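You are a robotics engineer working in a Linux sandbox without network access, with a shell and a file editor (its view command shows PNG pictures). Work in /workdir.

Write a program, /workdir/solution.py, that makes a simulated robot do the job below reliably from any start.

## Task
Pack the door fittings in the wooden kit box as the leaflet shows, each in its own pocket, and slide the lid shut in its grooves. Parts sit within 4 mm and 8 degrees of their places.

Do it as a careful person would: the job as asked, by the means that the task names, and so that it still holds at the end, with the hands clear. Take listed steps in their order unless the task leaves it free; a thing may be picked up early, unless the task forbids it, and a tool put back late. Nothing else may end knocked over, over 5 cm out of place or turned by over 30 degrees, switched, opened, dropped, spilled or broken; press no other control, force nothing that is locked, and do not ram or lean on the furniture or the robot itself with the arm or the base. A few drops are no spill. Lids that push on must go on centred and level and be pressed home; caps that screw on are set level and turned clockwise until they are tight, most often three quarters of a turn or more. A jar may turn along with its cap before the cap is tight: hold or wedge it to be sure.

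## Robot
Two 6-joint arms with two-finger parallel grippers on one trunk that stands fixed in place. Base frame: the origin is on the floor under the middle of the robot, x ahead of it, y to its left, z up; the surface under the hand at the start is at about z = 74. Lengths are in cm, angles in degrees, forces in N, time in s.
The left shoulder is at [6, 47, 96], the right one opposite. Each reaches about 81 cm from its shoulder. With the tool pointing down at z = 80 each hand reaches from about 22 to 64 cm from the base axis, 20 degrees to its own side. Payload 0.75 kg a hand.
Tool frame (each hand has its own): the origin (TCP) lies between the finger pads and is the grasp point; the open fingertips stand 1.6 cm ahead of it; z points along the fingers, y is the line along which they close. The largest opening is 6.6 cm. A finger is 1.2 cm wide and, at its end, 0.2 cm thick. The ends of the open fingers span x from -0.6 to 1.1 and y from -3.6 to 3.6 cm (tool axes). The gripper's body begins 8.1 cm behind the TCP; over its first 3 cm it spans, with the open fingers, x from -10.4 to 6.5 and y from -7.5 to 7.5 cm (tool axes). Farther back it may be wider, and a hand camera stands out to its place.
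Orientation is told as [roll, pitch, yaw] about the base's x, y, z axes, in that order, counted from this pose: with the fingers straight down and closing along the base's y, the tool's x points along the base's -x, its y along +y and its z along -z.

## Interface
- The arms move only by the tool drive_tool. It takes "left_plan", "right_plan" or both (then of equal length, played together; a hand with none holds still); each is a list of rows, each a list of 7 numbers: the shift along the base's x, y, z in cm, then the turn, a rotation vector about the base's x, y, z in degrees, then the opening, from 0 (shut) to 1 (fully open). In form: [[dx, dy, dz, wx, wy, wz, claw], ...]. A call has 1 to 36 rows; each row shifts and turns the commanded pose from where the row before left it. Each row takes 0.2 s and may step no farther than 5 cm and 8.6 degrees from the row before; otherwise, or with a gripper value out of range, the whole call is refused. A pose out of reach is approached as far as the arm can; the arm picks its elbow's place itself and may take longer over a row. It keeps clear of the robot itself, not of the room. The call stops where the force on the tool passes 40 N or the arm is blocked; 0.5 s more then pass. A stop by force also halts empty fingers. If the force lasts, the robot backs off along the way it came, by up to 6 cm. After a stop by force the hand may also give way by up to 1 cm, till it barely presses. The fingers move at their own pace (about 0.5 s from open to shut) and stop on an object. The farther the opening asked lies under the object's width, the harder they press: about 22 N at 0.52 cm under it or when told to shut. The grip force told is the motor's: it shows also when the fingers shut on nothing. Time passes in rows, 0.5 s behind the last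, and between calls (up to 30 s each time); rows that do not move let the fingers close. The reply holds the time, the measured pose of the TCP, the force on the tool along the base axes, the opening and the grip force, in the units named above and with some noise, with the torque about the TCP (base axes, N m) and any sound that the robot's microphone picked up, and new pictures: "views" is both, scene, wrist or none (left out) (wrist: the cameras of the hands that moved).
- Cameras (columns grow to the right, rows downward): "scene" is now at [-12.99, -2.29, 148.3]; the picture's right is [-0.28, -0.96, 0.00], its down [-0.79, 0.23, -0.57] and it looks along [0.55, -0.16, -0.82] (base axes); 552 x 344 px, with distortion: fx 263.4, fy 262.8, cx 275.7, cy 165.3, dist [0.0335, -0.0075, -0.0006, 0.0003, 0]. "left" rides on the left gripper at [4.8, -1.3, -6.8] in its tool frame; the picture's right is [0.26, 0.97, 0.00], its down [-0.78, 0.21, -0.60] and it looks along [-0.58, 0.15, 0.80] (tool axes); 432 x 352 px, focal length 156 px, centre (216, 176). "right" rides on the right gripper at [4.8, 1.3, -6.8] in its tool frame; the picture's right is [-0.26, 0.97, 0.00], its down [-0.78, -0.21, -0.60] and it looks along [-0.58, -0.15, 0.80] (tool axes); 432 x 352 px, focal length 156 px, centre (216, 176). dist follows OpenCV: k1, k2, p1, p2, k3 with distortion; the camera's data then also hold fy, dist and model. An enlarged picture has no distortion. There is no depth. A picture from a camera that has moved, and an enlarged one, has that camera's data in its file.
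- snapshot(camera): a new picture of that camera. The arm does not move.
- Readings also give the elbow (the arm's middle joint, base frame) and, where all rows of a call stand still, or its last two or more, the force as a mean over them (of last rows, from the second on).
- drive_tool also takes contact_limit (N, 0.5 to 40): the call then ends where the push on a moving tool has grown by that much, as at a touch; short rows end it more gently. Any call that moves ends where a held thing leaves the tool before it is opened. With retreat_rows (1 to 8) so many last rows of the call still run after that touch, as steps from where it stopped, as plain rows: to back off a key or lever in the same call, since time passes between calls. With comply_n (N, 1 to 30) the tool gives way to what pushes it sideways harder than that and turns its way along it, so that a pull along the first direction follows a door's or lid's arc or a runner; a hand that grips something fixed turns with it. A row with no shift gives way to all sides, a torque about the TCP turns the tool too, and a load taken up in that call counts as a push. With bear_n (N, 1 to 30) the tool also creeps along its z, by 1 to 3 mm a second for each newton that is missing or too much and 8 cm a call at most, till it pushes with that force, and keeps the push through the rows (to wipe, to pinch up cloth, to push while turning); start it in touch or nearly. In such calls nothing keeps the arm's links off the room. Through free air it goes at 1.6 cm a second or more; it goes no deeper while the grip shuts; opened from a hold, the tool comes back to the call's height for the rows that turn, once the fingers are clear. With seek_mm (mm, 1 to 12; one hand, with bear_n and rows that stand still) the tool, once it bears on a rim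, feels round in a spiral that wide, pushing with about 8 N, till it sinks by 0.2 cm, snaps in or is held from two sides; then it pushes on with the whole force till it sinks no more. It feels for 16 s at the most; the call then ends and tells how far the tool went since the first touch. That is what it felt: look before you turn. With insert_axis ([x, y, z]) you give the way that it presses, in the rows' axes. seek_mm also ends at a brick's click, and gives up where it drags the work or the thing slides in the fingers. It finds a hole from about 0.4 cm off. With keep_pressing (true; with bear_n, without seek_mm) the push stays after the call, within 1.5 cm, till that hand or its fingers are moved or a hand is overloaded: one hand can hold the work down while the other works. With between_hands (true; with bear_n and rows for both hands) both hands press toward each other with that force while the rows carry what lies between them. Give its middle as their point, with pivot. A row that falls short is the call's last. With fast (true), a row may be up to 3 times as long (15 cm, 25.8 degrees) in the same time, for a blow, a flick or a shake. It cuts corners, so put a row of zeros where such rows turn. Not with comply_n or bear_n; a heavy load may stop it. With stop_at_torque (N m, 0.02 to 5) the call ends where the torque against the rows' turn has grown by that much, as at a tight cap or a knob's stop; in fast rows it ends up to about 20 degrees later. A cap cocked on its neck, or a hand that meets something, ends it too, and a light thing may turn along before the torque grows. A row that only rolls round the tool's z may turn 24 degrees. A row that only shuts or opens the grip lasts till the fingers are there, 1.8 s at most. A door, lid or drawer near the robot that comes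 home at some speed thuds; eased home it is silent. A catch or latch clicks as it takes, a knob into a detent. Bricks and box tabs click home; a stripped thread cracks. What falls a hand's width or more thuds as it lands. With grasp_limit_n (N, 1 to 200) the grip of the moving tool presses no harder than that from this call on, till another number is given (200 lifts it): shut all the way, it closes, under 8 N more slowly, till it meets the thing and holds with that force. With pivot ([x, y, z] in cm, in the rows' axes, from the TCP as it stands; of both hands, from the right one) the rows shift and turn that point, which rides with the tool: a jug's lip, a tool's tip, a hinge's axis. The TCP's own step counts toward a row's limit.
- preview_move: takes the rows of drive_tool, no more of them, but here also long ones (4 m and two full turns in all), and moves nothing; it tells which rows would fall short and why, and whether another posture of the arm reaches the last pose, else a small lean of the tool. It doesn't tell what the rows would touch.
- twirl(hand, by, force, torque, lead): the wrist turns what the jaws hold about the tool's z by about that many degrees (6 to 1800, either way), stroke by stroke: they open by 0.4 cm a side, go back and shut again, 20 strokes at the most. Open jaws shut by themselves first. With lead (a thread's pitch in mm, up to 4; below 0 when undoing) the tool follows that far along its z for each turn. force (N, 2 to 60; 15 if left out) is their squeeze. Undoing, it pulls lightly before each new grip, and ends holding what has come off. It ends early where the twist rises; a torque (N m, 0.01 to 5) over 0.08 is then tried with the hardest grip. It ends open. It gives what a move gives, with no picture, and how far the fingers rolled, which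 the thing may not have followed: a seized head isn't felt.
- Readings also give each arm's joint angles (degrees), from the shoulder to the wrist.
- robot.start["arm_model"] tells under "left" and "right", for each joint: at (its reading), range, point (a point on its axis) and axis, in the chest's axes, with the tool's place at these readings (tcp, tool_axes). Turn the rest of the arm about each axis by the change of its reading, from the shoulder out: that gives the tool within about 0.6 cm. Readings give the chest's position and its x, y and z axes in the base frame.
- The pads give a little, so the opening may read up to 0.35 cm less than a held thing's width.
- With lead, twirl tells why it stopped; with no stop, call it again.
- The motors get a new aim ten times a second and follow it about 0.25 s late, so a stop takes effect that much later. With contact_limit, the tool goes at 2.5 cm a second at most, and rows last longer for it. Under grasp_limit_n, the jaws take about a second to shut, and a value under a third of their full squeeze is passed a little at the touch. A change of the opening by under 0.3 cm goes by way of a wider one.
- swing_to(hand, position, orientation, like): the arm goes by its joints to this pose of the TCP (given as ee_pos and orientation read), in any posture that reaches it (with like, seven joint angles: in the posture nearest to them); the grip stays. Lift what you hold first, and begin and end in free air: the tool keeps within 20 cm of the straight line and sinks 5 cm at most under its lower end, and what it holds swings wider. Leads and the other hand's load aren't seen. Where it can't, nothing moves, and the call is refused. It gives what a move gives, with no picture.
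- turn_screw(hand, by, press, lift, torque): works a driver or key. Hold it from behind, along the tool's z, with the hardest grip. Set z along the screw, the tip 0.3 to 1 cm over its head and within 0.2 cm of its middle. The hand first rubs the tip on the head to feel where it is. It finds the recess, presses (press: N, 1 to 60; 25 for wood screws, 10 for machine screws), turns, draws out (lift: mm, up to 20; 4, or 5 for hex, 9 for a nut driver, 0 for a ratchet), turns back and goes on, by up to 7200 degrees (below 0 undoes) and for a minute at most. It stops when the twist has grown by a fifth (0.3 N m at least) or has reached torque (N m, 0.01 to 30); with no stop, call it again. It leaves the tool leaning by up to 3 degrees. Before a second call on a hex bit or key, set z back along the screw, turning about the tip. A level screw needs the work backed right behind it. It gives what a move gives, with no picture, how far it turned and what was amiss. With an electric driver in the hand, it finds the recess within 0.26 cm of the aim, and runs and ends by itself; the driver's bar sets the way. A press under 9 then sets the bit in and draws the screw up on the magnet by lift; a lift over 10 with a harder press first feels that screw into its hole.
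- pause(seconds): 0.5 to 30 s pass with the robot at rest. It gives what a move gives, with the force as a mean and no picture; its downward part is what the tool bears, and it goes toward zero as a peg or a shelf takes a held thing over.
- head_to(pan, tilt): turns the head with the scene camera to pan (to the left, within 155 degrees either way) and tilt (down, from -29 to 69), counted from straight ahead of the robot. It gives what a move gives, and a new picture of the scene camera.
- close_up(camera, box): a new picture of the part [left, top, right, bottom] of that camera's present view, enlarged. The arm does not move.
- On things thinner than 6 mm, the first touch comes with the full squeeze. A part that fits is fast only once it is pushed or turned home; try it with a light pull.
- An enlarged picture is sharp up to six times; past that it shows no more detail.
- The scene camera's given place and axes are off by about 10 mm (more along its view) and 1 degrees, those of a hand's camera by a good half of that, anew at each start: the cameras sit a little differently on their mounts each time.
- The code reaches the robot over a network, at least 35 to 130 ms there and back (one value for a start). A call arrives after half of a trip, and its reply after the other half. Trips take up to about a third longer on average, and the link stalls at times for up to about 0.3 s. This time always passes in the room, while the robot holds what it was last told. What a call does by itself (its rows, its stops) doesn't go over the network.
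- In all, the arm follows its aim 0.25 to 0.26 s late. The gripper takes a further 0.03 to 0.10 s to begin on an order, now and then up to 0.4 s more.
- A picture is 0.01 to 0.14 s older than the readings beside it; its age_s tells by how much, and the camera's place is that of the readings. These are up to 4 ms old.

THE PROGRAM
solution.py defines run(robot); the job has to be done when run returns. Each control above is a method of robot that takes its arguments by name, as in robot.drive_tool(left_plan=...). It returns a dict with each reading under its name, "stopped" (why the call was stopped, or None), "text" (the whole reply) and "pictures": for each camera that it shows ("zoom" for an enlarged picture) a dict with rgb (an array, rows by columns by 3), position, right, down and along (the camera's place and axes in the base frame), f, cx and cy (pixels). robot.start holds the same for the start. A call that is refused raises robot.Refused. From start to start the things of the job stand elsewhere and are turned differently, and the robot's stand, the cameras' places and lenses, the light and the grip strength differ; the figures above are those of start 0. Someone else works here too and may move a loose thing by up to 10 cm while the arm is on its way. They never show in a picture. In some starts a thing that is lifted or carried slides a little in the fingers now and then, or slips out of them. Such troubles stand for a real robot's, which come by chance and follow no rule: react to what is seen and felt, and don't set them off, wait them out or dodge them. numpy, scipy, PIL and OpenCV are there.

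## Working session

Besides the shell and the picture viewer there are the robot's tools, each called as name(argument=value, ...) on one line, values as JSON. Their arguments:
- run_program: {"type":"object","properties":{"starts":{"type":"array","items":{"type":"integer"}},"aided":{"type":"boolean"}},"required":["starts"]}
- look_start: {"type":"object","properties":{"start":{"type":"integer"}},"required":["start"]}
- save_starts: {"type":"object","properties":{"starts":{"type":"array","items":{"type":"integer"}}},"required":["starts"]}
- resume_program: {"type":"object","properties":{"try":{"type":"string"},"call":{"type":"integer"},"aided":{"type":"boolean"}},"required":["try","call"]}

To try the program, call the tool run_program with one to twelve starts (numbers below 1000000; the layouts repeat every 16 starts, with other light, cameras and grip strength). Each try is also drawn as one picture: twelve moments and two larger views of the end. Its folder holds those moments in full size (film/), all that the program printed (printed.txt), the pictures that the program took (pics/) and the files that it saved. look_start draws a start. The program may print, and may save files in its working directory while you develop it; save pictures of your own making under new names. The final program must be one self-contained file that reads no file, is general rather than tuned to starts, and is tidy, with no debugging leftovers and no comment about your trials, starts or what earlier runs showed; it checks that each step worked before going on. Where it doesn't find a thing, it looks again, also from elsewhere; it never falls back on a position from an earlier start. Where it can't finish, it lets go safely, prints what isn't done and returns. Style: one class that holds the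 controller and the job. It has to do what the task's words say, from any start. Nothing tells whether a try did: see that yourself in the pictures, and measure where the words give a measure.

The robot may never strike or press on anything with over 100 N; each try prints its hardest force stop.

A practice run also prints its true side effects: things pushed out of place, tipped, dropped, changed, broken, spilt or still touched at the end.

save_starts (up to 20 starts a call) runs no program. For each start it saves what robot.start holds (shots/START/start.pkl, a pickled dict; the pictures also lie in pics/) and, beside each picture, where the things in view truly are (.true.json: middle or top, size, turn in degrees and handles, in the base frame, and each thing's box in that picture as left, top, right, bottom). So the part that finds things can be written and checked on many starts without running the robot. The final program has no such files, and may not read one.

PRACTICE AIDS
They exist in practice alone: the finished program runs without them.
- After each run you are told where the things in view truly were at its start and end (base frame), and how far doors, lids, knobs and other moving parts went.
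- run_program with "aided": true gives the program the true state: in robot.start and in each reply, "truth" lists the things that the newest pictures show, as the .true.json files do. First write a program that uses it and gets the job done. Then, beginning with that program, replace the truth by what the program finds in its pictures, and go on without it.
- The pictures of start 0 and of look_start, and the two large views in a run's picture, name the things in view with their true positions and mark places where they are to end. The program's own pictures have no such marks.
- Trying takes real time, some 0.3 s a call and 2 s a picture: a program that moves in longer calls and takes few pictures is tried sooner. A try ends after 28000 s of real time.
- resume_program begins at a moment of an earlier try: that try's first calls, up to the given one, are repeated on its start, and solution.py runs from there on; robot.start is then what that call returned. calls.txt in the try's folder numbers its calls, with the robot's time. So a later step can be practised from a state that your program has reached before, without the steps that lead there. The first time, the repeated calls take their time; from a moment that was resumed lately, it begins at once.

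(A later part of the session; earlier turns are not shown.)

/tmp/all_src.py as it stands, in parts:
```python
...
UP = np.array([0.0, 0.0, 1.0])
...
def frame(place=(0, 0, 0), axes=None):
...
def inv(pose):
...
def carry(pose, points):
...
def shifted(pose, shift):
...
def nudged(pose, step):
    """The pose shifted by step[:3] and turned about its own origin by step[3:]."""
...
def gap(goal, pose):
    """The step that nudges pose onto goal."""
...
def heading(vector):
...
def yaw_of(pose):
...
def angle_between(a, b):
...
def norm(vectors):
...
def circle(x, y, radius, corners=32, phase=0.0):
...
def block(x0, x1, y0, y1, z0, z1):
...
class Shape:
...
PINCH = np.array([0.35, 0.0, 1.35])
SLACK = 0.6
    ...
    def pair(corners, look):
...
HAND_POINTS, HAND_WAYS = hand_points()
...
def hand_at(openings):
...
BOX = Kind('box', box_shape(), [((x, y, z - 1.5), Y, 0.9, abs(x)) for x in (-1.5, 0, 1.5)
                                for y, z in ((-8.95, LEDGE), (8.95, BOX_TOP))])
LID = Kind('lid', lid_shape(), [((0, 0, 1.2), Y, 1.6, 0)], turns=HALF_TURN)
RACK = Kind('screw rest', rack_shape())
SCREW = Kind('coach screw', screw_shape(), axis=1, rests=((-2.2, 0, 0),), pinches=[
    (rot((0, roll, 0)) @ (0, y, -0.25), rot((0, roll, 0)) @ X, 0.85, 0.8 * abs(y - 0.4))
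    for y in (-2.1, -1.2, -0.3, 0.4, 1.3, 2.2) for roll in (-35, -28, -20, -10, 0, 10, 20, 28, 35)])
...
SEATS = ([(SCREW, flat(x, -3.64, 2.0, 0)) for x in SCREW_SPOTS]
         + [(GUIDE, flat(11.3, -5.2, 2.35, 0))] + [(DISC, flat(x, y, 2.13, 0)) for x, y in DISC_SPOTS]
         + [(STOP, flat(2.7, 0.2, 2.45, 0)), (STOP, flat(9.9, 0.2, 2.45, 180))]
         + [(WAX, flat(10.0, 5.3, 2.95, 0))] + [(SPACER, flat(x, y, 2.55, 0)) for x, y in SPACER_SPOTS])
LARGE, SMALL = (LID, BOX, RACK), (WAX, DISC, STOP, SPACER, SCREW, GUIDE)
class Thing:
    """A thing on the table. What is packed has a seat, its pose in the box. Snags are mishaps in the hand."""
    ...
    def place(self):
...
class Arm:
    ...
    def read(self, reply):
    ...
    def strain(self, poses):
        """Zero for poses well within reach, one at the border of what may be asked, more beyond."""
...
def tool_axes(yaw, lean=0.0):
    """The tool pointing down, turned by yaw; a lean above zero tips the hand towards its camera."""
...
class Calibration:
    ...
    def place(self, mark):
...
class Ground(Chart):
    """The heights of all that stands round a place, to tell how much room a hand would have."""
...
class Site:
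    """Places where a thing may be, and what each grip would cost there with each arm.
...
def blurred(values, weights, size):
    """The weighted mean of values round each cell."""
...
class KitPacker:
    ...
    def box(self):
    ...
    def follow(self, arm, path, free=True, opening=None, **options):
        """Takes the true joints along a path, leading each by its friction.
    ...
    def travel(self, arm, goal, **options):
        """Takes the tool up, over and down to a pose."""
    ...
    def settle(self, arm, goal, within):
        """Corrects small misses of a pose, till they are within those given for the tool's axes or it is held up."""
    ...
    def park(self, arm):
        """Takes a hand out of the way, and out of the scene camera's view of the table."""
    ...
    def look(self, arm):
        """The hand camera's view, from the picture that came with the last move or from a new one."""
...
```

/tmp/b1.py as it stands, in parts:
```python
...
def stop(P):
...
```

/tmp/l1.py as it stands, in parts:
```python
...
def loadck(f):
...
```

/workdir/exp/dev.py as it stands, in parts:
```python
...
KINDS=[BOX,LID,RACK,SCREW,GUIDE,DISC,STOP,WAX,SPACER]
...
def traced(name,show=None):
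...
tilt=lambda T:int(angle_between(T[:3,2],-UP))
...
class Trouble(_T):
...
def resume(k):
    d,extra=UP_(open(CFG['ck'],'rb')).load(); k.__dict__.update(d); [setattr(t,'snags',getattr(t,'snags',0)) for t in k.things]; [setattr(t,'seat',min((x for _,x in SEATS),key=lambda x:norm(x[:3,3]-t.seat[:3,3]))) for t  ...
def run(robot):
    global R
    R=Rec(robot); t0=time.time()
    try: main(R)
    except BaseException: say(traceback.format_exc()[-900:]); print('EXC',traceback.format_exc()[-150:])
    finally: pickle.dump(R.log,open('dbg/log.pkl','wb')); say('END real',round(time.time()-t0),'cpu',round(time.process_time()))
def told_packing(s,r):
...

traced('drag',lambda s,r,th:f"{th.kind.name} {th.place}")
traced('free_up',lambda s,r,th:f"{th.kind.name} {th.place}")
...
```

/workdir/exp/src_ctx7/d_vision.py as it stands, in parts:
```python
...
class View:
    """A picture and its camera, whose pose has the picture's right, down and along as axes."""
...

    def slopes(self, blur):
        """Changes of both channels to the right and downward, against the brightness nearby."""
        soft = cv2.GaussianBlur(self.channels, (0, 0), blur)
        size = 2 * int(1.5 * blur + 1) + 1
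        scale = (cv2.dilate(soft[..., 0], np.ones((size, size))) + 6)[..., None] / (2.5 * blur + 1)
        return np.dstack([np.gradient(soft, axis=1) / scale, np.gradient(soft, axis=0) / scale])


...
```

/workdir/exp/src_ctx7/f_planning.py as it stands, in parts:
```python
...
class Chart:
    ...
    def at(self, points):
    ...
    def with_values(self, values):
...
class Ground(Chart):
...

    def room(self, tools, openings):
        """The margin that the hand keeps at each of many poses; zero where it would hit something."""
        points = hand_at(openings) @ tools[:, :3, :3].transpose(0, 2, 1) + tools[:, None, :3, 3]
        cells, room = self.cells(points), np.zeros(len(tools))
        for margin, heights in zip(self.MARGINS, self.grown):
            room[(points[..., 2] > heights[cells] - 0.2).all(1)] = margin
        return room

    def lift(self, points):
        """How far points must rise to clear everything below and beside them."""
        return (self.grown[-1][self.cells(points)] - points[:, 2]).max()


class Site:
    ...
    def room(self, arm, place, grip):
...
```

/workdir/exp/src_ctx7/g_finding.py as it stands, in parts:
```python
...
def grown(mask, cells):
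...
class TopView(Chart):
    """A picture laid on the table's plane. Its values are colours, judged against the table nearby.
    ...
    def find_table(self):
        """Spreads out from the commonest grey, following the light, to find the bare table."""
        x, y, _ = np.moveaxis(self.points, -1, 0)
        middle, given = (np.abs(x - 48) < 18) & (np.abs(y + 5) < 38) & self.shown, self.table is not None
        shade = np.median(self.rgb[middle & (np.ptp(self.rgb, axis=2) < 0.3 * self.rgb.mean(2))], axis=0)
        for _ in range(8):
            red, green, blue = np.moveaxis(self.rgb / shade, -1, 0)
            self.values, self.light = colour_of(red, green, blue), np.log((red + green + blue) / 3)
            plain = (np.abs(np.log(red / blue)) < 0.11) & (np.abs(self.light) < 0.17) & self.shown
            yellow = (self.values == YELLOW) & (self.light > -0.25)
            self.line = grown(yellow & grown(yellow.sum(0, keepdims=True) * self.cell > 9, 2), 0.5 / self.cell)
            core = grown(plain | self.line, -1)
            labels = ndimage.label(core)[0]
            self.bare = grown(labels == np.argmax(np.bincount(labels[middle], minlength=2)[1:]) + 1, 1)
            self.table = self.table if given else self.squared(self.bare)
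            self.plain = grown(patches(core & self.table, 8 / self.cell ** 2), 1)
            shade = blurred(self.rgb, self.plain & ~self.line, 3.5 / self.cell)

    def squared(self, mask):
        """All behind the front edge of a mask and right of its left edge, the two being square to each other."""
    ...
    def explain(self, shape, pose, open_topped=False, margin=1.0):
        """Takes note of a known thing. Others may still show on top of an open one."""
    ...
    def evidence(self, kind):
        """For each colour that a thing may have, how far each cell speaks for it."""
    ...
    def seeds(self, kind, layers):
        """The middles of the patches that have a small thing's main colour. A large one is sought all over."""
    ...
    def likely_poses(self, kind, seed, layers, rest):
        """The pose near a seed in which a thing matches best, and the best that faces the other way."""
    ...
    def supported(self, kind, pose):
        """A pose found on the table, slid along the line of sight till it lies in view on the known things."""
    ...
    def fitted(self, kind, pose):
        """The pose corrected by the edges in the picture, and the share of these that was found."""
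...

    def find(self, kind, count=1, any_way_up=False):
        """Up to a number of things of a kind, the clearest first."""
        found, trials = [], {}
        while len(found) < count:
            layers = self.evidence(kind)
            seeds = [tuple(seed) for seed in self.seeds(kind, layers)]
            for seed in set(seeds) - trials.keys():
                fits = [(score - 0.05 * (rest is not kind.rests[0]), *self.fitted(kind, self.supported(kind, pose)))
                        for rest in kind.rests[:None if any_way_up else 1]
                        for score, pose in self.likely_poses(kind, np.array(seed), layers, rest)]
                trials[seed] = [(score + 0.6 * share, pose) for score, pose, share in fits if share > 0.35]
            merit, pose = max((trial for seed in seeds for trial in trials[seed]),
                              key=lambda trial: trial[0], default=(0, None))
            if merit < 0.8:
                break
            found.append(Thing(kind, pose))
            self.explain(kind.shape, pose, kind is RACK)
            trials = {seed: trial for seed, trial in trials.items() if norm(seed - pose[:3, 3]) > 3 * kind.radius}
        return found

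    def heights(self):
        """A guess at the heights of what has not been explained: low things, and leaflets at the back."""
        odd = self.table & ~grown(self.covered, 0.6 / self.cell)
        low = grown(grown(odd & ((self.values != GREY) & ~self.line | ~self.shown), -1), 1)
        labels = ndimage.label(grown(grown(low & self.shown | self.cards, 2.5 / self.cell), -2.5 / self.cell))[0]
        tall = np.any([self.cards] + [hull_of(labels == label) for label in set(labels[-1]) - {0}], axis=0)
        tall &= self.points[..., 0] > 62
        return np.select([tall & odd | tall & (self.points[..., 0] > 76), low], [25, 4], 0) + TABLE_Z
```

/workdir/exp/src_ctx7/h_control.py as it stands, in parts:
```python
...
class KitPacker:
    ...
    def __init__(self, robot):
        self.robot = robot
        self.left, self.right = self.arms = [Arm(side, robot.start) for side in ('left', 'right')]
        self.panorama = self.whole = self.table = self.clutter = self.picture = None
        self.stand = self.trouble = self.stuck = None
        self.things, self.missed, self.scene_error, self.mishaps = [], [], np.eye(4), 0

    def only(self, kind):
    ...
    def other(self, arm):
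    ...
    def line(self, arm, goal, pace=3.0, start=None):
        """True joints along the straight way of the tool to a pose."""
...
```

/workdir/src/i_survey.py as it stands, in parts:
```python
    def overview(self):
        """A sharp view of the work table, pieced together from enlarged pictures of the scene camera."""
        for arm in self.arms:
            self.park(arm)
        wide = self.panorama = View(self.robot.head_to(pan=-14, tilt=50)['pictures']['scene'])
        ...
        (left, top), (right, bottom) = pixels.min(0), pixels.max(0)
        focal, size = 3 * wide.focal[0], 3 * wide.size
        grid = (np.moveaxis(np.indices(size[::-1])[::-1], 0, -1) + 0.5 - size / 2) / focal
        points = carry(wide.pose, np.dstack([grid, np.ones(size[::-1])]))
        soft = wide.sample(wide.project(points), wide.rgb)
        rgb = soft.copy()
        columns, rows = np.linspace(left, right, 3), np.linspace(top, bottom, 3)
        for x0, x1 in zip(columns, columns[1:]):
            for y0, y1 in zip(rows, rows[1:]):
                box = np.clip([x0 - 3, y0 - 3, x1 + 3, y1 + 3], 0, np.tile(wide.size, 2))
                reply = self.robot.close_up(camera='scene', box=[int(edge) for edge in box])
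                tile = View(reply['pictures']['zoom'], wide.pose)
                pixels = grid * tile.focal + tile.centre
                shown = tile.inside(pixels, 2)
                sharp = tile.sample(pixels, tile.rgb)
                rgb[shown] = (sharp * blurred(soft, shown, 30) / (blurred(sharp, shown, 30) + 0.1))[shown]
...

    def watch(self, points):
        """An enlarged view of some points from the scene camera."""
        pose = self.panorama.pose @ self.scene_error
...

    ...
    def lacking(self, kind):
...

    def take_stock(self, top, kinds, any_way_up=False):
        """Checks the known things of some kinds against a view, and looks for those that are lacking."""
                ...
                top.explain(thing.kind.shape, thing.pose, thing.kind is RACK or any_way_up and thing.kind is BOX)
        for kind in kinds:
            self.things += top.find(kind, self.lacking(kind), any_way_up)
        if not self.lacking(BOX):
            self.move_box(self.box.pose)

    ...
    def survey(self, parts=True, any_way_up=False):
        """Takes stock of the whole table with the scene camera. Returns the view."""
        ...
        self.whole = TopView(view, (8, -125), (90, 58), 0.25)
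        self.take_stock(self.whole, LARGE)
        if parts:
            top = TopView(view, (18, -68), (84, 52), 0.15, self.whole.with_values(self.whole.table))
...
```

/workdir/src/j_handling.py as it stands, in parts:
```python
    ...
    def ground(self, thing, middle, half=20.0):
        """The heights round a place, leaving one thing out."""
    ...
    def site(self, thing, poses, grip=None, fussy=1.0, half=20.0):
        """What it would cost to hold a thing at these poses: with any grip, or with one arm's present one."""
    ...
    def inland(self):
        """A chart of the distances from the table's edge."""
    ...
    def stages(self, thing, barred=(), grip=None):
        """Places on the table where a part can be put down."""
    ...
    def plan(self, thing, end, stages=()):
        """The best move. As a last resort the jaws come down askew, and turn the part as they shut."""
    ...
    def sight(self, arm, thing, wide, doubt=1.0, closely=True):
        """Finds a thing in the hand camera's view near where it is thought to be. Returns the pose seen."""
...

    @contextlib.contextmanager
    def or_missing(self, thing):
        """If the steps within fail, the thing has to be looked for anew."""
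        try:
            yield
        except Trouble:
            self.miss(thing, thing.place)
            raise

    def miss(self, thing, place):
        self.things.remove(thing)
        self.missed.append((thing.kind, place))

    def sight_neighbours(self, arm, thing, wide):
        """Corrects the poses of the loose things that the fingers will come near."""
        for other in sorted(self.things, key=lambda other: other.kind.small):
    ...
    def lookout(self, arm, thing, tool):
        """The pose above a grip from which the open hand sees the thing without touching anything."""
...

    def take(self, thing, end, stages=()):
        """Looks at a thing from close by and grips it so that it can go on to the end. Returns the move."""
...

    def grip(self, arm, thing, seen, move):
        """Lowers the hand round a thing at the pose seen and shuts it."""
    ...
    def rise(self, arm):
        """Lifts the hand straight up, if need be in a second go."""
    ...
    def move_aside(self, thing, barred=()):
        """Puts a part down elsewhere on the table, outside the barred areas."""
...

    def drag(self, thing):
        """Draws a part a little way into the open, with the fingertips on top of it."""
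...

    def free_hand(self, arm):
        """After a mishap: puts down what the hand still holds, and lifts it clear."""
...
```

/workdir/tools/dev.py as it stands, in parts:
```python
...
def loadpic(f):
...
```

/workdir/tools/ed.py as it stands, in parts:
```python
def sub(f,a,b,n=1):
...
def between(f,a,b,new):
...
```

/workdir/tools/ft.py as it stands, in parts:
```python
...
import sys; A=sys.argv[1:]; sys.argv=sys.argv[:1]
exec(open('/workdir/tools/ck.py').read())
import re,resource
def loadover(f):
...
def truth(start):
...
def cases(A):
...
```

```bash
cd /workdir; cat > /tmp/e.py <<'EOF'
exec(open('/workdir/tools/ed.py').read())
sub('src/g_finding.py',"""            self.bare = grown(labels == np.argmax(np.bincount(labels[middle], minlength=2)[1:]) + 1, 1)
            self.table = self.table if given else self.squared(self.bare)
""","""            areas = np.r_[0, np.bincount(labels[middle], minlength=2)[1:]] * self.cell ** 2
            self.bare = grown(labels == areas.argmax(), 1)
            if not given:
                self.table = self.squared(self.bare | grown(np.isin(labels, np.flatnonzero(areas > 20)), 1))
""")
sub('src/g_finding.py',"(np.abs(y + 5) < 38) & self.shown","(np.abs(y + 7) < 36) & self.shown")
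between('src/g_finding.py',"    def find(self, kind","    def heights(self)",'''    def candidates(self, kind, seed, layers, any_way_up):
        """The merits and poses of the ways in which a thing may lie near a seed."""
        fits = [(score - 0.05 * (rest is not kind.rests[0]), *self.fitted(kind, self.supported(kind, pose)))
                for rest in kind.rests[:None if any_way_up else 1]
                for score, pose in self.likely_poses(kind, np.array(seed), layers, rest)]
        return [(score + 0.6 * share, pose) for score, pose, share in fits if share > 0.35]

    def find(self, wanted, doubt, any_way_up=False):
        """Things of the kinds in a list, the clearest first. doubt tells how unlikely a kind is at a place."""
        wanted, found, trials = list(wanted), [], {}
        while wanted:
            offers = []
            for kind in dict.fromkeys(wanted):
                layers = self.evidence(kind)
                for seed in map(tuple, self.seeds(kind, layers)):
                    if (kind, seed) not in trials:
                        trials[kind, seed] = self.candidates(kind, seed, layers, any_way_up)
                    offers += [(merit - doubt(kind, pose[:3, 3]), kind, pose) for merit, pose in trials[kind, seed]]
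            merit, kind, pose = max(offers, key=lambda offer: offer[0], default=(0, None, None))
            if merit < 0.8:
                break
            wanted.remove(kind)
            found.append(Thing(kind, pose))
            self.explain(kind.shape, pose, kind is RACK)
            trials = {(other, seed): trial for (other, seed), trial in trials.items()
                      if norm(seed - pose[:3, 3]) > 1.5 * (kind.radius + other.radius)}
        return found

''')
sub('src/i_survey.py',"""        for kind in kinds:
            self.things += top.find(kind, self.lacking(kind), any_way_up)
""","""        for group in [kinds] if kinds[0].small else zip(kinds):
            self.things += top.find([kind for kind in group for _ in range(self.lacking(kind))], self.doubt, any_way_up)
""")
sub('src/i_survey.py',"    def take_stock(self",'''    def doubt(self, kind, place):
        """How unlikely a thing is at a place: beyond the yellow line, or where one was sought in vain before."""
        beyond = max(self.border - 6 - place[1], 0) * kind.small
        return 0.035 * beyond + 0.2 * sum(other is kind and norm(spot - place) < 2.5 for other, spot in self.refuted)

    def take_stock(self''')
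sub('src/i_survey.py',"""        self.take_stock(self.whole, LARGE)
""","""        if self.whole.line.any():
            self.border = np.median(self.whole.points[self.whole.line][:, 1])
        self.take_stock(self.whole, LARGE)
""")
sub('src/h_control.py',"""        self.things, self.missed, self.scene_error, self.mishaps = [], [], np.eye(4), 0
""","""        self.things, self.missed, self.refuted = [], [], []
        self.scene_error, self.border, self.mishaps = np.eye(4), -np.inf, 0
""")
EOF
python3 /tmp/e.py; cat >> tools/ft.py <<'EOF'
else:
  for d,n,s in cases(A):
    k=loadck(f'{d}/dbg/ck{n}.pkl'); v=loadover(f'{d}/dbg/over{n}.png'); k.overview=lambda:v; k.search=lambda *a:None; k.refuted=[]; k.things=[t for t in k.things if t.kind in(BOX,LID)]
    seen=[]; oc=TopView.candidates
    def cand(s_,kind,*a):
        r=oc(s_,kind,*a); seen.extend((kind,m,p) for m,p in r); return r
    TopView.candidates=cand; t0=time.process_time(); k.survey(); TopView.candidates=oc
    T=truth(s); err=lambda kind,p:min(norm(p[:2,3]-t['centre'][:2]) for t in T if kind.name in t['name'])
    mer=lambda th:next(m for kk,m,p in seen if p is th.pose)
    good=sorted((round(float(mer(th)),2),th.kind.name.split()[-1]) for th in k.things if th.kind.small and err(th.kind,th.pose)<1.6)
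    bad=[(th.kind.name,th.place,round(mer(th),2)) for th in k.things if th.kind.small and err(th.kind,th.pose)>=1.6]
    near=lambda p:min(norm(p[:2,3]-t['centre'][:2]) for t in T if any(x.name in t['name'] for x in SMALL))
    fake=sorted(((round(float(m-k.doubt(kk,p[:3,3])),2),kk.name.split()[-1],str(np.round(p[:2,3]))) for kk,m,p in seen if kk.small and near(p)>3.5),reverse=True)
    print(d[5:],len(good),'weak',good[:3],'BAD' if bad else '',bad or '','fake',fake[:2],'rack',1-k.lacking(RACK),f'{time.process_time()-t0:.0f}s',resource.getrusage(0).ru_maxrss//1024,'MB',flush=True)
EOF
(python3 tools/ft.py 028 > /tmp/o1 2>&1 &  python3 tools/ft.py 026 025 024 023 022 021 > /tmp/o2 2>&1; wait); cat /tmp/o1 /tmp/o2
```

```text
028_start0 14 weak [(1.06, 'guide'), (1.09, 'screw'), (1.41, 'stop')]   fake [(0.94, 'guide', '[ 80. -20.]'), (0.83, 'stop', '[ 46. -50.]')] rack 1 19s 234 MB
028_start1 14 weak [(1.11, 'guide'), (1.29, 'screw'), (1.29, 'stop')]   fake [(0.89, 'guide', '[83.  8.]'), (0.89, 'guide', '[76. 13.]')] rack 1 17s 243 MB
028_start10 14 weak [(1.23, 'screw'), (1.28, 'guide'), (1.32, 'spacer')]   fake [(0.92, 'guide', '[75. 26.]'), (0.9, 'guide', '[74. 26.]')] rack 1 20s 256 MB
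028_start11 14 weak [(1.15, 'pot'), (1.25, 'screw'), (1.31, 'guide')]   fake [(0.95, 'guide', '[77. 27.]'), (0.88, 'stop', '[ 46. -40.]')] rack 1 21s 269 MB
028_start12 14 weak [(1.2, 'guide'), (1.41, 'disc'), (1.41, 'screw')]   fake [(0.77, 'guide', '[64. 11.]'), (0.66, 'guide', '[75. 13.]')] rack 1 16s 270 MB
028_start13 14 weak [(1.21, 'screw'), (1.23, 'guide'), (1.31, 'disc')]   fake [(0.95, 'guide', '[48. -6.]'), (0.95, 'guide', '[48. -6.]')] rack 1 21s 270 MB
028_start14 14 weak [(1.13, 'screw'), (1.17, 'screw'), (1.22, 'guide')]   fake [(0.87, 'stop', '[ 44. -51.]'), (0.75, 'stop', '[ 44. -51.]')] rack 1 15s 270 MB
028_start15 14 weak [(1.2, 'stop'), (1.21, 'screw'), (1.26, 'guide')]   fake [(0.79, 'stop', '[ 46. -50.]'), (0.61, 'guide', '[57. 23.]')] rack 1 16s 270 MB
028_start18 14 weak [(1.17, 'screw'), (1.2, 'guide'), (1.34, 'disc')]   fake [(0.87, 'guide', '[80.  9.]'), (0.87, 'guide', '[58.  5.]')] rack 1 15s 270 MB
028_start19 14 weak [(1.1, 'guide'), (1.16, 'screw'), (1.16, 'screw')]   fake [(0.74, 'stop', '[ 41. -45.]'), (0.7, 'guide', '[ 69. -17.]')] rack 1 21s 270 MB
028_start24 13 weak [(1.25, 'guide'), (1.3, 'stop'), (1.31, 'spacer')]   fake [(1.02, 'guide', '[ 75. -24.]'), (0.9, 'guide', '[62. 10.]')] rack 1 15s 270 MB
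028_start6 13 weak [(0.93, 'spacer'), (1.2, 'stop'), (1.22, 'guide')]   fake [(0.76, 'stop', '[ 41. -45.]'), (0.7, 'guide', '[69. 22.]')] rack 1 18s 271 MB
024_start1 14 weak [(1.13, 'guide'), (1.3, 'screw'), (1.3, 'stop')]   fake [(0.89, 'guide', '[83.  8.]'), (0.89, 'guide', '[83.  8.]')] rack 1 16s 234 MB
024_start2 14 weak [(1.13, 'screw'), (1.16, 'guide'), (1.32, 'disc')]   fake [(0.96, 'guide', '[80.  6.]'), (0.96, 'guide', '[80.  6.]')] rack 1 13s 243 MB
024_start4 14 weak [(1.15, 'guide'), (1.15, 'screw'), (1.36, 'pot')]   fake [(1.05, 'guide', '[84.  5.]'), (0.93, 'guide', '[84. -6.]')] rack 1 17s 252 MB
024_start6 14 weak [(0.95, 'spacer'), (1.12, 'screw'), (1.21, 'guide')]   fake [(0.76, 'stop', '[ 41. -45.]'), (0.65, 'guide', '[69. 22.]')] rack 1 16s 252 MB
025_start3 14 weak [(1.17, 'guide'), (1.18, 'screw'), (1.22, 'screw')]   fake [(0.83, 'stop', '[ 41. -45.]'), (0.81, 'stop', '[ 41. -45.]')] rack 1 18s 272 MB
026_start2 14 weak [(1.13, 'screw'), (1.16, 'guide'), (1.32, 'disc')]   fake [(0.97, 'guide', '[80.  6.]'), (0.95, 'guide', '[80.  6.]')] rack 1 15s 272 MB
026_start4 14 weak [(1.16, 'guide'), (1.16, 'screw'), (1.37, 'pot')]   fake [(0.85, 'stop', '[ 45. -50.]'), (0.83, 'guide', '[53.  7.]')] rack 1 19s 272 MB
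026_start5 14 weak [(1.32, 'guide'), (1.42, 'pot'), (1.42, 'screw')]   fake [(1.0, 'guide', '[75. 13.]'), (0.99, 'disc', '[76. 14.]')] rack 1 17s 272 MB
026_start7 13 weak [(1.23, 'guide'), (1.31, 'stop'), (1.38, 'disc')]   fake [(0.82, 'stop', '[ 46. -40.]'), (0.71, 'stop', '[ 46. -40.]')] rack 1 20s 272 MB
026_start8 14 weak [(1.11, 'stop'), (1.26, 'guide'), (1.3, 'stop')]   fake [(1.04, 'guide', '[ 76. -24.]'), (1.02, 'disc', '[ 75. -23.]')] rack 1 16s 272 MB
026_start9 14 weak [(1.06, 'pot'), (1.17, 'guide'), (1.19, 'screw')]   fake [(0.89, 'guide', '[85. 16.]'), (0.86, 'guide', '[78. -9.]')] rack 1 26s 272 MB
```

```bash
cd /workdir
cat > /tmp/e.py <<'EOF'
exec(open('/workdir/tools/ed.py').read())
between('src/i_survey.py',"    def doubt(self","    def take_stock(self",'''    def doubt(self, kind, place):
        """How unlikely a thing is at a place: beyond the yellow line, far back, or where it was sought in vain."""
        beyond = max(self.border - 6 - place[1], 0) + max(place[0] - 72, 0)
        in_vain = sum(other is kind and norm(spot - place) < 2.5 for other, spot in self.refuted)
        return (0.035 * beyond + 0.18 * min(in_vain, 2)) * kind.small

''')
between('src/j_handling.py',"    @contextlib.contextmanager","    def sight_neighbours",'''    @contextlib.contextmanager
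    def or_missing(self, thing):
        """If the steps within fail, the thing has to be looked for anew."""
        try:
            yield
        except Trouble:
            self.refuted.append((thing.kind, thing.place))
            self.miss(thing, thing.place)
            raise

    def miss(self, thing, place):
        self.things = [other for other in self.things if other is not thing]
        self.missed.append((thing.kind, place))

''')
sub('exp/dev.py',"k.__dict__.update(d); ","k.refuted=[]; k.border=-np.inf; k.__dict__.update(d); ")
sub('exp/dev.py',"'cpu',round(time.process_time()))","'cpu',round(time.process_time()),'MB',__import__('resource').getrusage(0).ru_maxrss//1024)")
sub('tools/ck.py',"k.__dict__.update(d)","k.refuted=[]; k.border=-np.inf; k.__dict__.update(d)")
EOF
python3 /tmp/e.py; cat > /tmp/t.py <<'EOF'
import sys; sys.argv=sys.argv[:1]
exec(open('/workdir/tools/ck.py').read())
import resource
print('base',resource.getrusage(0).ru_maxrss//1024)
k=loadck('runs/028_start12/dbg/ck135.pkl')
th=[t for t in k.things if t.kind is SCREW and t.seat is None][0]; print(th.place,yaw_of(th.pose),[t.pose for t in k.things if t.kind is RACK])
g=k.ground(th,th.place); g0=Ground([],k.clutter,th.place)
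for skew in (0,15,-15,30,-30,45,-45):
    poses=nudged(th.pose,np.r_[np.zeros(5),skew])@SCREW.turns
    for G in (g,g0):
        S=Site(k.arms,poses[None],SCREW.grips,SCREW.widths+abs(skew)/12,G); c=S.costs[:,0]
        a,b=np.unravel_index(c.argmin(),c.shape); T=poses[0]@SCREW.grips[b]
        print(skew,G is g,round(c.min(),1),np.isfinite(c).sum(),'tilt',int(angle_between(T[:3,2],-UP)),'roll',int(np.degrees(np.arcsin(T[2,1]))),'strain',k.arms[a].strain(T),carry(SCREW.grips[b],PINCH))
print(len(SCREW.grips),len(HAND_POINTS),{x.name:(len(x.grips),len(x.turns)) for x in KINDS if len(x.grips)})
t=time.time(); S=k.stages(th); print('stages',time.time()-t,resource.getrusage(0).ru_maxrss//1024)
m=k.plan(th,k.site(th,[k.box.pose@SEATS[3][1]]),S); print(m.cost,resource.getrusage(0).ru_maxrss//1024)
EOF
python3 /tmp/t.py
```

```text
base 103
[67.92 11.82 74.59] -47.83005389461536 [array([[ 0.28,  0.96,  0.  , 59.28],
       [-0.96,  0.28,  0.  , 17.98],
       [-0.  , -0.  ,  1.  , 74.  ],
       [ 0.  ,  0.  ,  0.  ,  1.  ]])]
0 True inf 0 tilt 46 roll 34 strain 3.629115523370015 [-0.   -1.95  0.  ]
0 False 8.2 11 tilt 38 roll -34 strain 0.6714665948110629 [ 0.06 -2.15 -0.09]
15 True inf 0 tilt 46 roll 34 strain 3.677505191710497 [-0.   -1.95  0.  ]
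15 False inf 0 tilt 46 roll 34 strain 3.677505191710497 [-0.   -1.95  0.  ]
-15 True inf 0 tilt 46 roll 34 strain 3.5802759139301847 [-0.   -1.95  0.  ]
-15 False inf 0 tilt 46 roll 34 strain 3.5802759139301847 [-0.   -1.95  0.  ]
30 True inf 0 tilt 46 roll 34 strain 2.0376881137432847 [-0.   -1.95  0.  ]
30 False inf 0 tilt 46 roll 34 strain 2.0376881137432847 [-0.   -1.95  0.  ]
-30 True inf 0 tilt 46 roll 34 strain 3.5350718632968507 [-0.   -1.95  0.  ]
-30 False inf 0 tilt 46 roll 34 strain 3.5350718632968507 [-0.   -1.95  0.  ]
45 True inf 0 tilt 46 roll 34 strain 1.0110789490757888 [-0.   -1.95  0.  ]
45 False inf 0 tilt 46 roll 34 strain 1.0110789490757888 [-0.   -1.95  0.  ]
-45 True inf 0 tilt 46 roll 34 strain 3.4957689329323998 [-0.   -1.95  0.  ]
-45 False 5.6 2 tilt 47 roll 0 strain 0.6699677337980923 [ 0.   -1.2  -0.25]
869 240 {'box': (140, 1), 'lid': (20, 2), 'coach screw': (869, 1), 'floor guide': (182, 2), 'anti-jump disc': (36, 48), 'track stop': (182, 1), 'wax pot': (59, 24), 'wall spacer': (72, 48)}
stages 1.4652106761932373 249
inf 249
```

```bash
cd /workdir; cat > /tmp/e.py <<'EOF'
exec(open('/workdir/tools/ed.py').read())
between('src/f_planning.py',"    def room(self, tools, openings):","    def lift(self",'''    def room(self, tools, openings):
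        """The margin that the hand keeps at each of many poses; zero where it would hit something."""
        rooms = np.zeros(len(tools))
        for first in range(0, len(tools), 400):
            some = np.s_[first:first + 400]
            points = hand_at(openings[some]) @ tools[some, :3, :3].transpose(0, 2, 1) + tools[some, None, :3, 3]
            cells = self.cells(points)
            for margin, heights in zip(self.MARGINS, self.grown):
                rooms[some][(points[..., 2] > heights[cells] - 0.2).all(1)] = margin
        return rooms

''')
between('src/i_survey.py',"        focal, size = 3 * wide.focal[0]","    def watch(self",'''        focal, size = 3 * wide.focal[0], 3 * wide.size
        rgb = soft = wide.redrawn(focal, size)
        columns, rows = np.linspace(left, right, 3), np.linspace(top, bottom, 3)
        for x0, x1 in zip(columns, columns[1:]):
            for y0, y1 in zip(rows, rows[1:]):
                box = np.clip([x0 - 3, y0 - 3, x1 + 3, y1 + 3], 0, np.tile(wide.size, 2))
                reply = self.robot.close_up(camera='scene', box=[int(edge) for edge in box])
                sharp = View(reply['pictures']['zoom'], wide.pose).redrawn(focal, size)
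                shown = grown(sharp[..., 0] > 0, -3)
                sharp *= blurred(soft, shown, 30) / (blurred(sharp, shown, 30) + 0.1)
                rgb = np.where(shown[..., None], sharp, rgb)
        return View({'rgb': rgb, 'f': focal, 'cx': size[0] / 2, 'cy': size[1] / 2}, wide.pose @ self.scene_error)

''')
sub('src/d_vision.py',"    def slopes(self, blur):",'''    def redrawn(self, focal, size):
        """The picture as a centred lens without distortion would show it. What it does not cover is zero."""
        lenses = [np.array([[fx, 0, cx - 0.5], [0, fy, cy - 0.5], [0, 0, 1]])
                  for fx, fy, cx, cy in ((*self.focal, *self.centre), (focal, focal, *size / 2))]
        dist = np.zeros(5) if self.dist is None else np.array(self.dist, float)
        maps = cv2.initUndistortRectifyMap(lenses[0], dist, None, lenses[1], size.tolist(), cv2.CV_32FC1)
        return cv2.remap(self.rgb + 0.01, *maps, cv2.INTER_LINEAR)

    def slopes(self, blur):''')
between('src/j_handling.py',"    def take(self, thing","    def grip(self, arm",'''    def examine(self, arm, thing, tool):
        """Looks at a thing and its neighbours from above a pose of the tool. Returns the pose seen."""
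        self.park(self.other(arm))
        self.travel(arm, self.lookout(arm, thing, tool), opening=6.6, look=True)
        wide = self.look(arm)
        self.sight_neighbours(arm, thing, wide)
        with self.or_missing(thing):
            return self.sight(arm, thing, wide)

    def take(self, thing, end, stages=()):
        """Looks at a thing from close by and grips it so that it can go on to the end. Returns the move."""
        move, seen, arm = self.plan(thing, end, stages), None, None
        for _ in range(4):
            if not np.isfinite(move.cost):
                self.stuck = thing
                raise Trouble(f'there is no way to grip the {thing.kind.name}')
            tool = move.start @ move.grip
            if arm is move.arm and norm(gap(tool, arm.pose)[3:]) < 32 and norm(gap(tool, arm.pose)[:2]) < 3:
                break
            arm = move.arm
            seen = self.examine(arm, thing, tool)
            move = self.plan(thing, end, stages)
        else:
            raise Trouble(f'no steady view of the {thing.kind.name}')
        seen = seen @ inv(thing.pose) @ move.start
        with self.or_missing(thing):
            self.grip(arm, thing, seen, move)
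        return move

''')
between('src/j_handling.py',"    def drag(self, thing):","    def free_hand(self",'''    def plan_drag(self, arm, thing):
        """The tool's pose with its tip on top of a part, and the way along which it can draw it into the open."""
        ground, corners = self.ground(thing, thing.place), thing.corners
        own = Ground([thing], self.clutter.with_values(0 * self.clutter.values), thing.place, 5)
        ways = np.c_[np.vstack([circle(0, 0, length, 12) for length in (2.5, 4.5)]), np.zeros(24)]
        demerits = []
        for way in ways:
            heights = ground.grown[1][ground.cells(corners + np.multiply.outer((0.25, 0.5, 0.75, 1), way)[:, None])]
            demerits.append(100 * np.maximum(heights - corners[:, 2].min() - 0.3, 0).mean()
                            + min(self.site(thing, [shifted(thing.pose, way)], half=18).costs.min(), 25)
                            + 0.5 * norm(thing.place + way - arm.shoulder)
                            + 100 * (self.inland().at(thing.place + way) < thing.kind.radius + 1))
        tips = [thing.place + along * thing.pose[:3, 1] for along in ((0, -2, 2) if thing.kind is SCREW else (0,))]
        bearing = heading(thing.place - arm.shoulder)
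        tools = np.array([frame(tip * [1, 1, 0] + UP * own.grown[1][own.cells(tip)] - axes @ (PINCH + 0.2 * UP), axes)
                          for tip in tips for turn in range(0, 360, 15) for lean in (-52, -43, -34, -18, 0, 18, 34, 43, 52)
                          for axes in [tool_axes(bearing + turn, lean)]])
        places = np.array([[frame(way)] for way in np.vstack([np.zeros(3), ways])])
        costs = Site([arm], places, tools, np.full(len(tools), -SLACK), ground).costs[0]
        costs = costs[0] + costs[1:] + np.array(demerits)[:, None]
        if not np.isfinite(costs.min()):
            raise Trouble(f'there is no way to touch the {thing.kind.name}')
        way, tool = np.unravel_index(costs.argmin(), costs.shape)
        return tools[tool], ways[way]

    def drag(self, arm, thing):
        """Draws a part a little way, with the fingertips on top of it."""
        tool, way = self.plan_drag(arm, thing)
        self.travel(arm, self.lookout(arm, thing, tool), opening=0.0)
        self.follow(arm, self.line(arm, shifted(tool, 0.3 * UP), 1.5))
        self.settle(arm, shifted(tool, 0.3 * UP), (0.15, 0.15, 0.2))
        down = shifted(tool, -0.3 * UP)
        self.miss(thing, thing.place + way)
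        self.follow(arm, np.vstack([self.line(arm, down, 0.6), self.line(arm, shifted(down, way), 0.6, down)]),
                    free=False)
        self.rise(arm)

    def free_up(self, thing):
        """Takes a close look at a part that cannot be gripped. Then takes a neighbour away, or draws the part out."""
        arm = min(self.arms, key=lambda arm: norm(thing.place - arm.shoulder))
        way = (thing.place - arm.shoulder)[:2]
        self.examine(arm, thing, frame(thing.place, tool_axes(heading(way), np.clip(2.5 * (norm(way) - 54), 0, 40))))
        thing.snags += 1
        if thing.snags == 1 and np.isfinite(self.site(thing, [thing.pose]).costs.min()):
            return None
        loose = [other for other in self.things if other is not thing and other.kind.small and other.seat is None]
        for distance, other in sorted(((norm(thing.corners[:, None] - other.corners).min(), other) for other in loose),
                                      key=lambda pair: pair[0]):
            if distance < 3 and np.isfinite(self.site(other, [other.pose]).costs.min()):
                return self.move_aside(other, [thing.place + block(-6, 6, -6, 6, 0, 1)])
        return self.drag(arm, thing)

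''')
sub('exp/dev.py',"traced('drag',lambda s,r,th:","traced('plan_drag',lambda s,r,arm,th:f\"{r[0][:3,3]} tilt {tilt(r[0])} way {r[1]}\")\ntraced('drag',lambda s,r,arm,th:")
EOF
python3 /tmp/e.py; cat > /tmp/t.py <<'EOF'
import sys; sys.argv=sys.argv[:1]
exec(open('/workdir/tools/ck.py').read())
import resource
k=loadck('runs/028_start12/dbg/ck135.pkl')
th=[t for t in k.things if t.kind is SCREW and t.seat is None][0]
for i in range(3):
    t=time.time(); tool,way=k.plan_drag(k.left,th); print(carry(tool,PINCH),angle_between(tool[:3,2],-UP),way,time.time()-t)
    th.pose=shifted(th.pose,way); S=k.stages(th); m=k.plan(th,k.site(th,[k.box.pose@SEATS[3][1]]),S); print(m.cost,m.goal[:3,3],resource.getrusage(0).ru_maxrss//1024)
    if m.cost<99: break
# overview check against a saved one
class Rob:
    def __init__(s): s.f=sorted(glob.glob('runs/028_start13/pics/*.png')); s.i=0
    def nxt(s,tag):
        while tag not in s.f[s.i]: s.i+=1
        s.i+=1; return {'pictures':{tag:loadpic(s.f[s.i-1])}}
    def head_to(s,**kw): s.i=next(i for i,f in enumerate(s.f) if 'zoom' in f)-1; return s.nxt('scene')
    def close_up(s,**kw): return s.nxt('zoom')
k.robot=Rob(); k.park=lambda a:None; print(k.robot.f[:8]); t=time.time(); v=k.overview(); print(time.time()-t,resource.getrusage(0).ru_maxrss//1024)
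old=cv2.imread('runs/028_start13/dbg/over7.png')[:,:,::-1].astype(float); d=np.abs(old-v.rgb).mean(2); print(d.mean(),np.percentile(d,[50,99,99.9]))
cv2.imwrite('/tmp/a.png',cv2.resize(np.hstack([v.rgb[:,:,::-1],np.dstack([d*20]*3)]),None,fx=.5,fy=.5))
EOF
python3 /tmp/t.py
```

```text
[66.31 10.52 75.25] 43.0 [-3.9  -2.25  0.  ] 0.9564244747161865
20.48540887255188 [41.88 19.38 74.59] 138
['runs/028_start13/pics/000_left.png', 'runs/028_start13/pics/000_right.png', 'runs/028_start13/pics/000_scene.png', 'runs/028_start13/pics/004_scene.png', 'runs/028_start13/pics/005_zoom.png', 'runs/028_start13/pics/006_zoom.png', 'runs/028_start13/pics/007_zoom.png', 'runs/028_start13/pics/008_zoom.png']
0.6394021511077881 267
4.580485630022356 [ 0.28 91.33 96.  ][ WARN:0@4.166] global loadsave.cpp:1063 imwrite_ Unsupported depth image for selected encoder is fallbacked to CV_8U.
```

```bash
cd /workdir && ls && wc -l src/*.py && cat dev.json
```

```text
__pycache__
dev.json
exp
lib0.py
pics
runs
shots
solution.py
src
start0
tools
   127 src/a_geometry.py
   122 src/b_shapes.py
   227 src/c_things.py
   231 src/d_vision.py
   183 src/e_arm.py
   111 src/f_planning.py
   251 src/g_finding.py
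   170 src/h_control.py
   136 src/i_survey.py
   402 src/j_handling.py
   240 src/k_job.py
   105 src/l_closing.py
     8 src/z_run.py
  2313 total
{}
```

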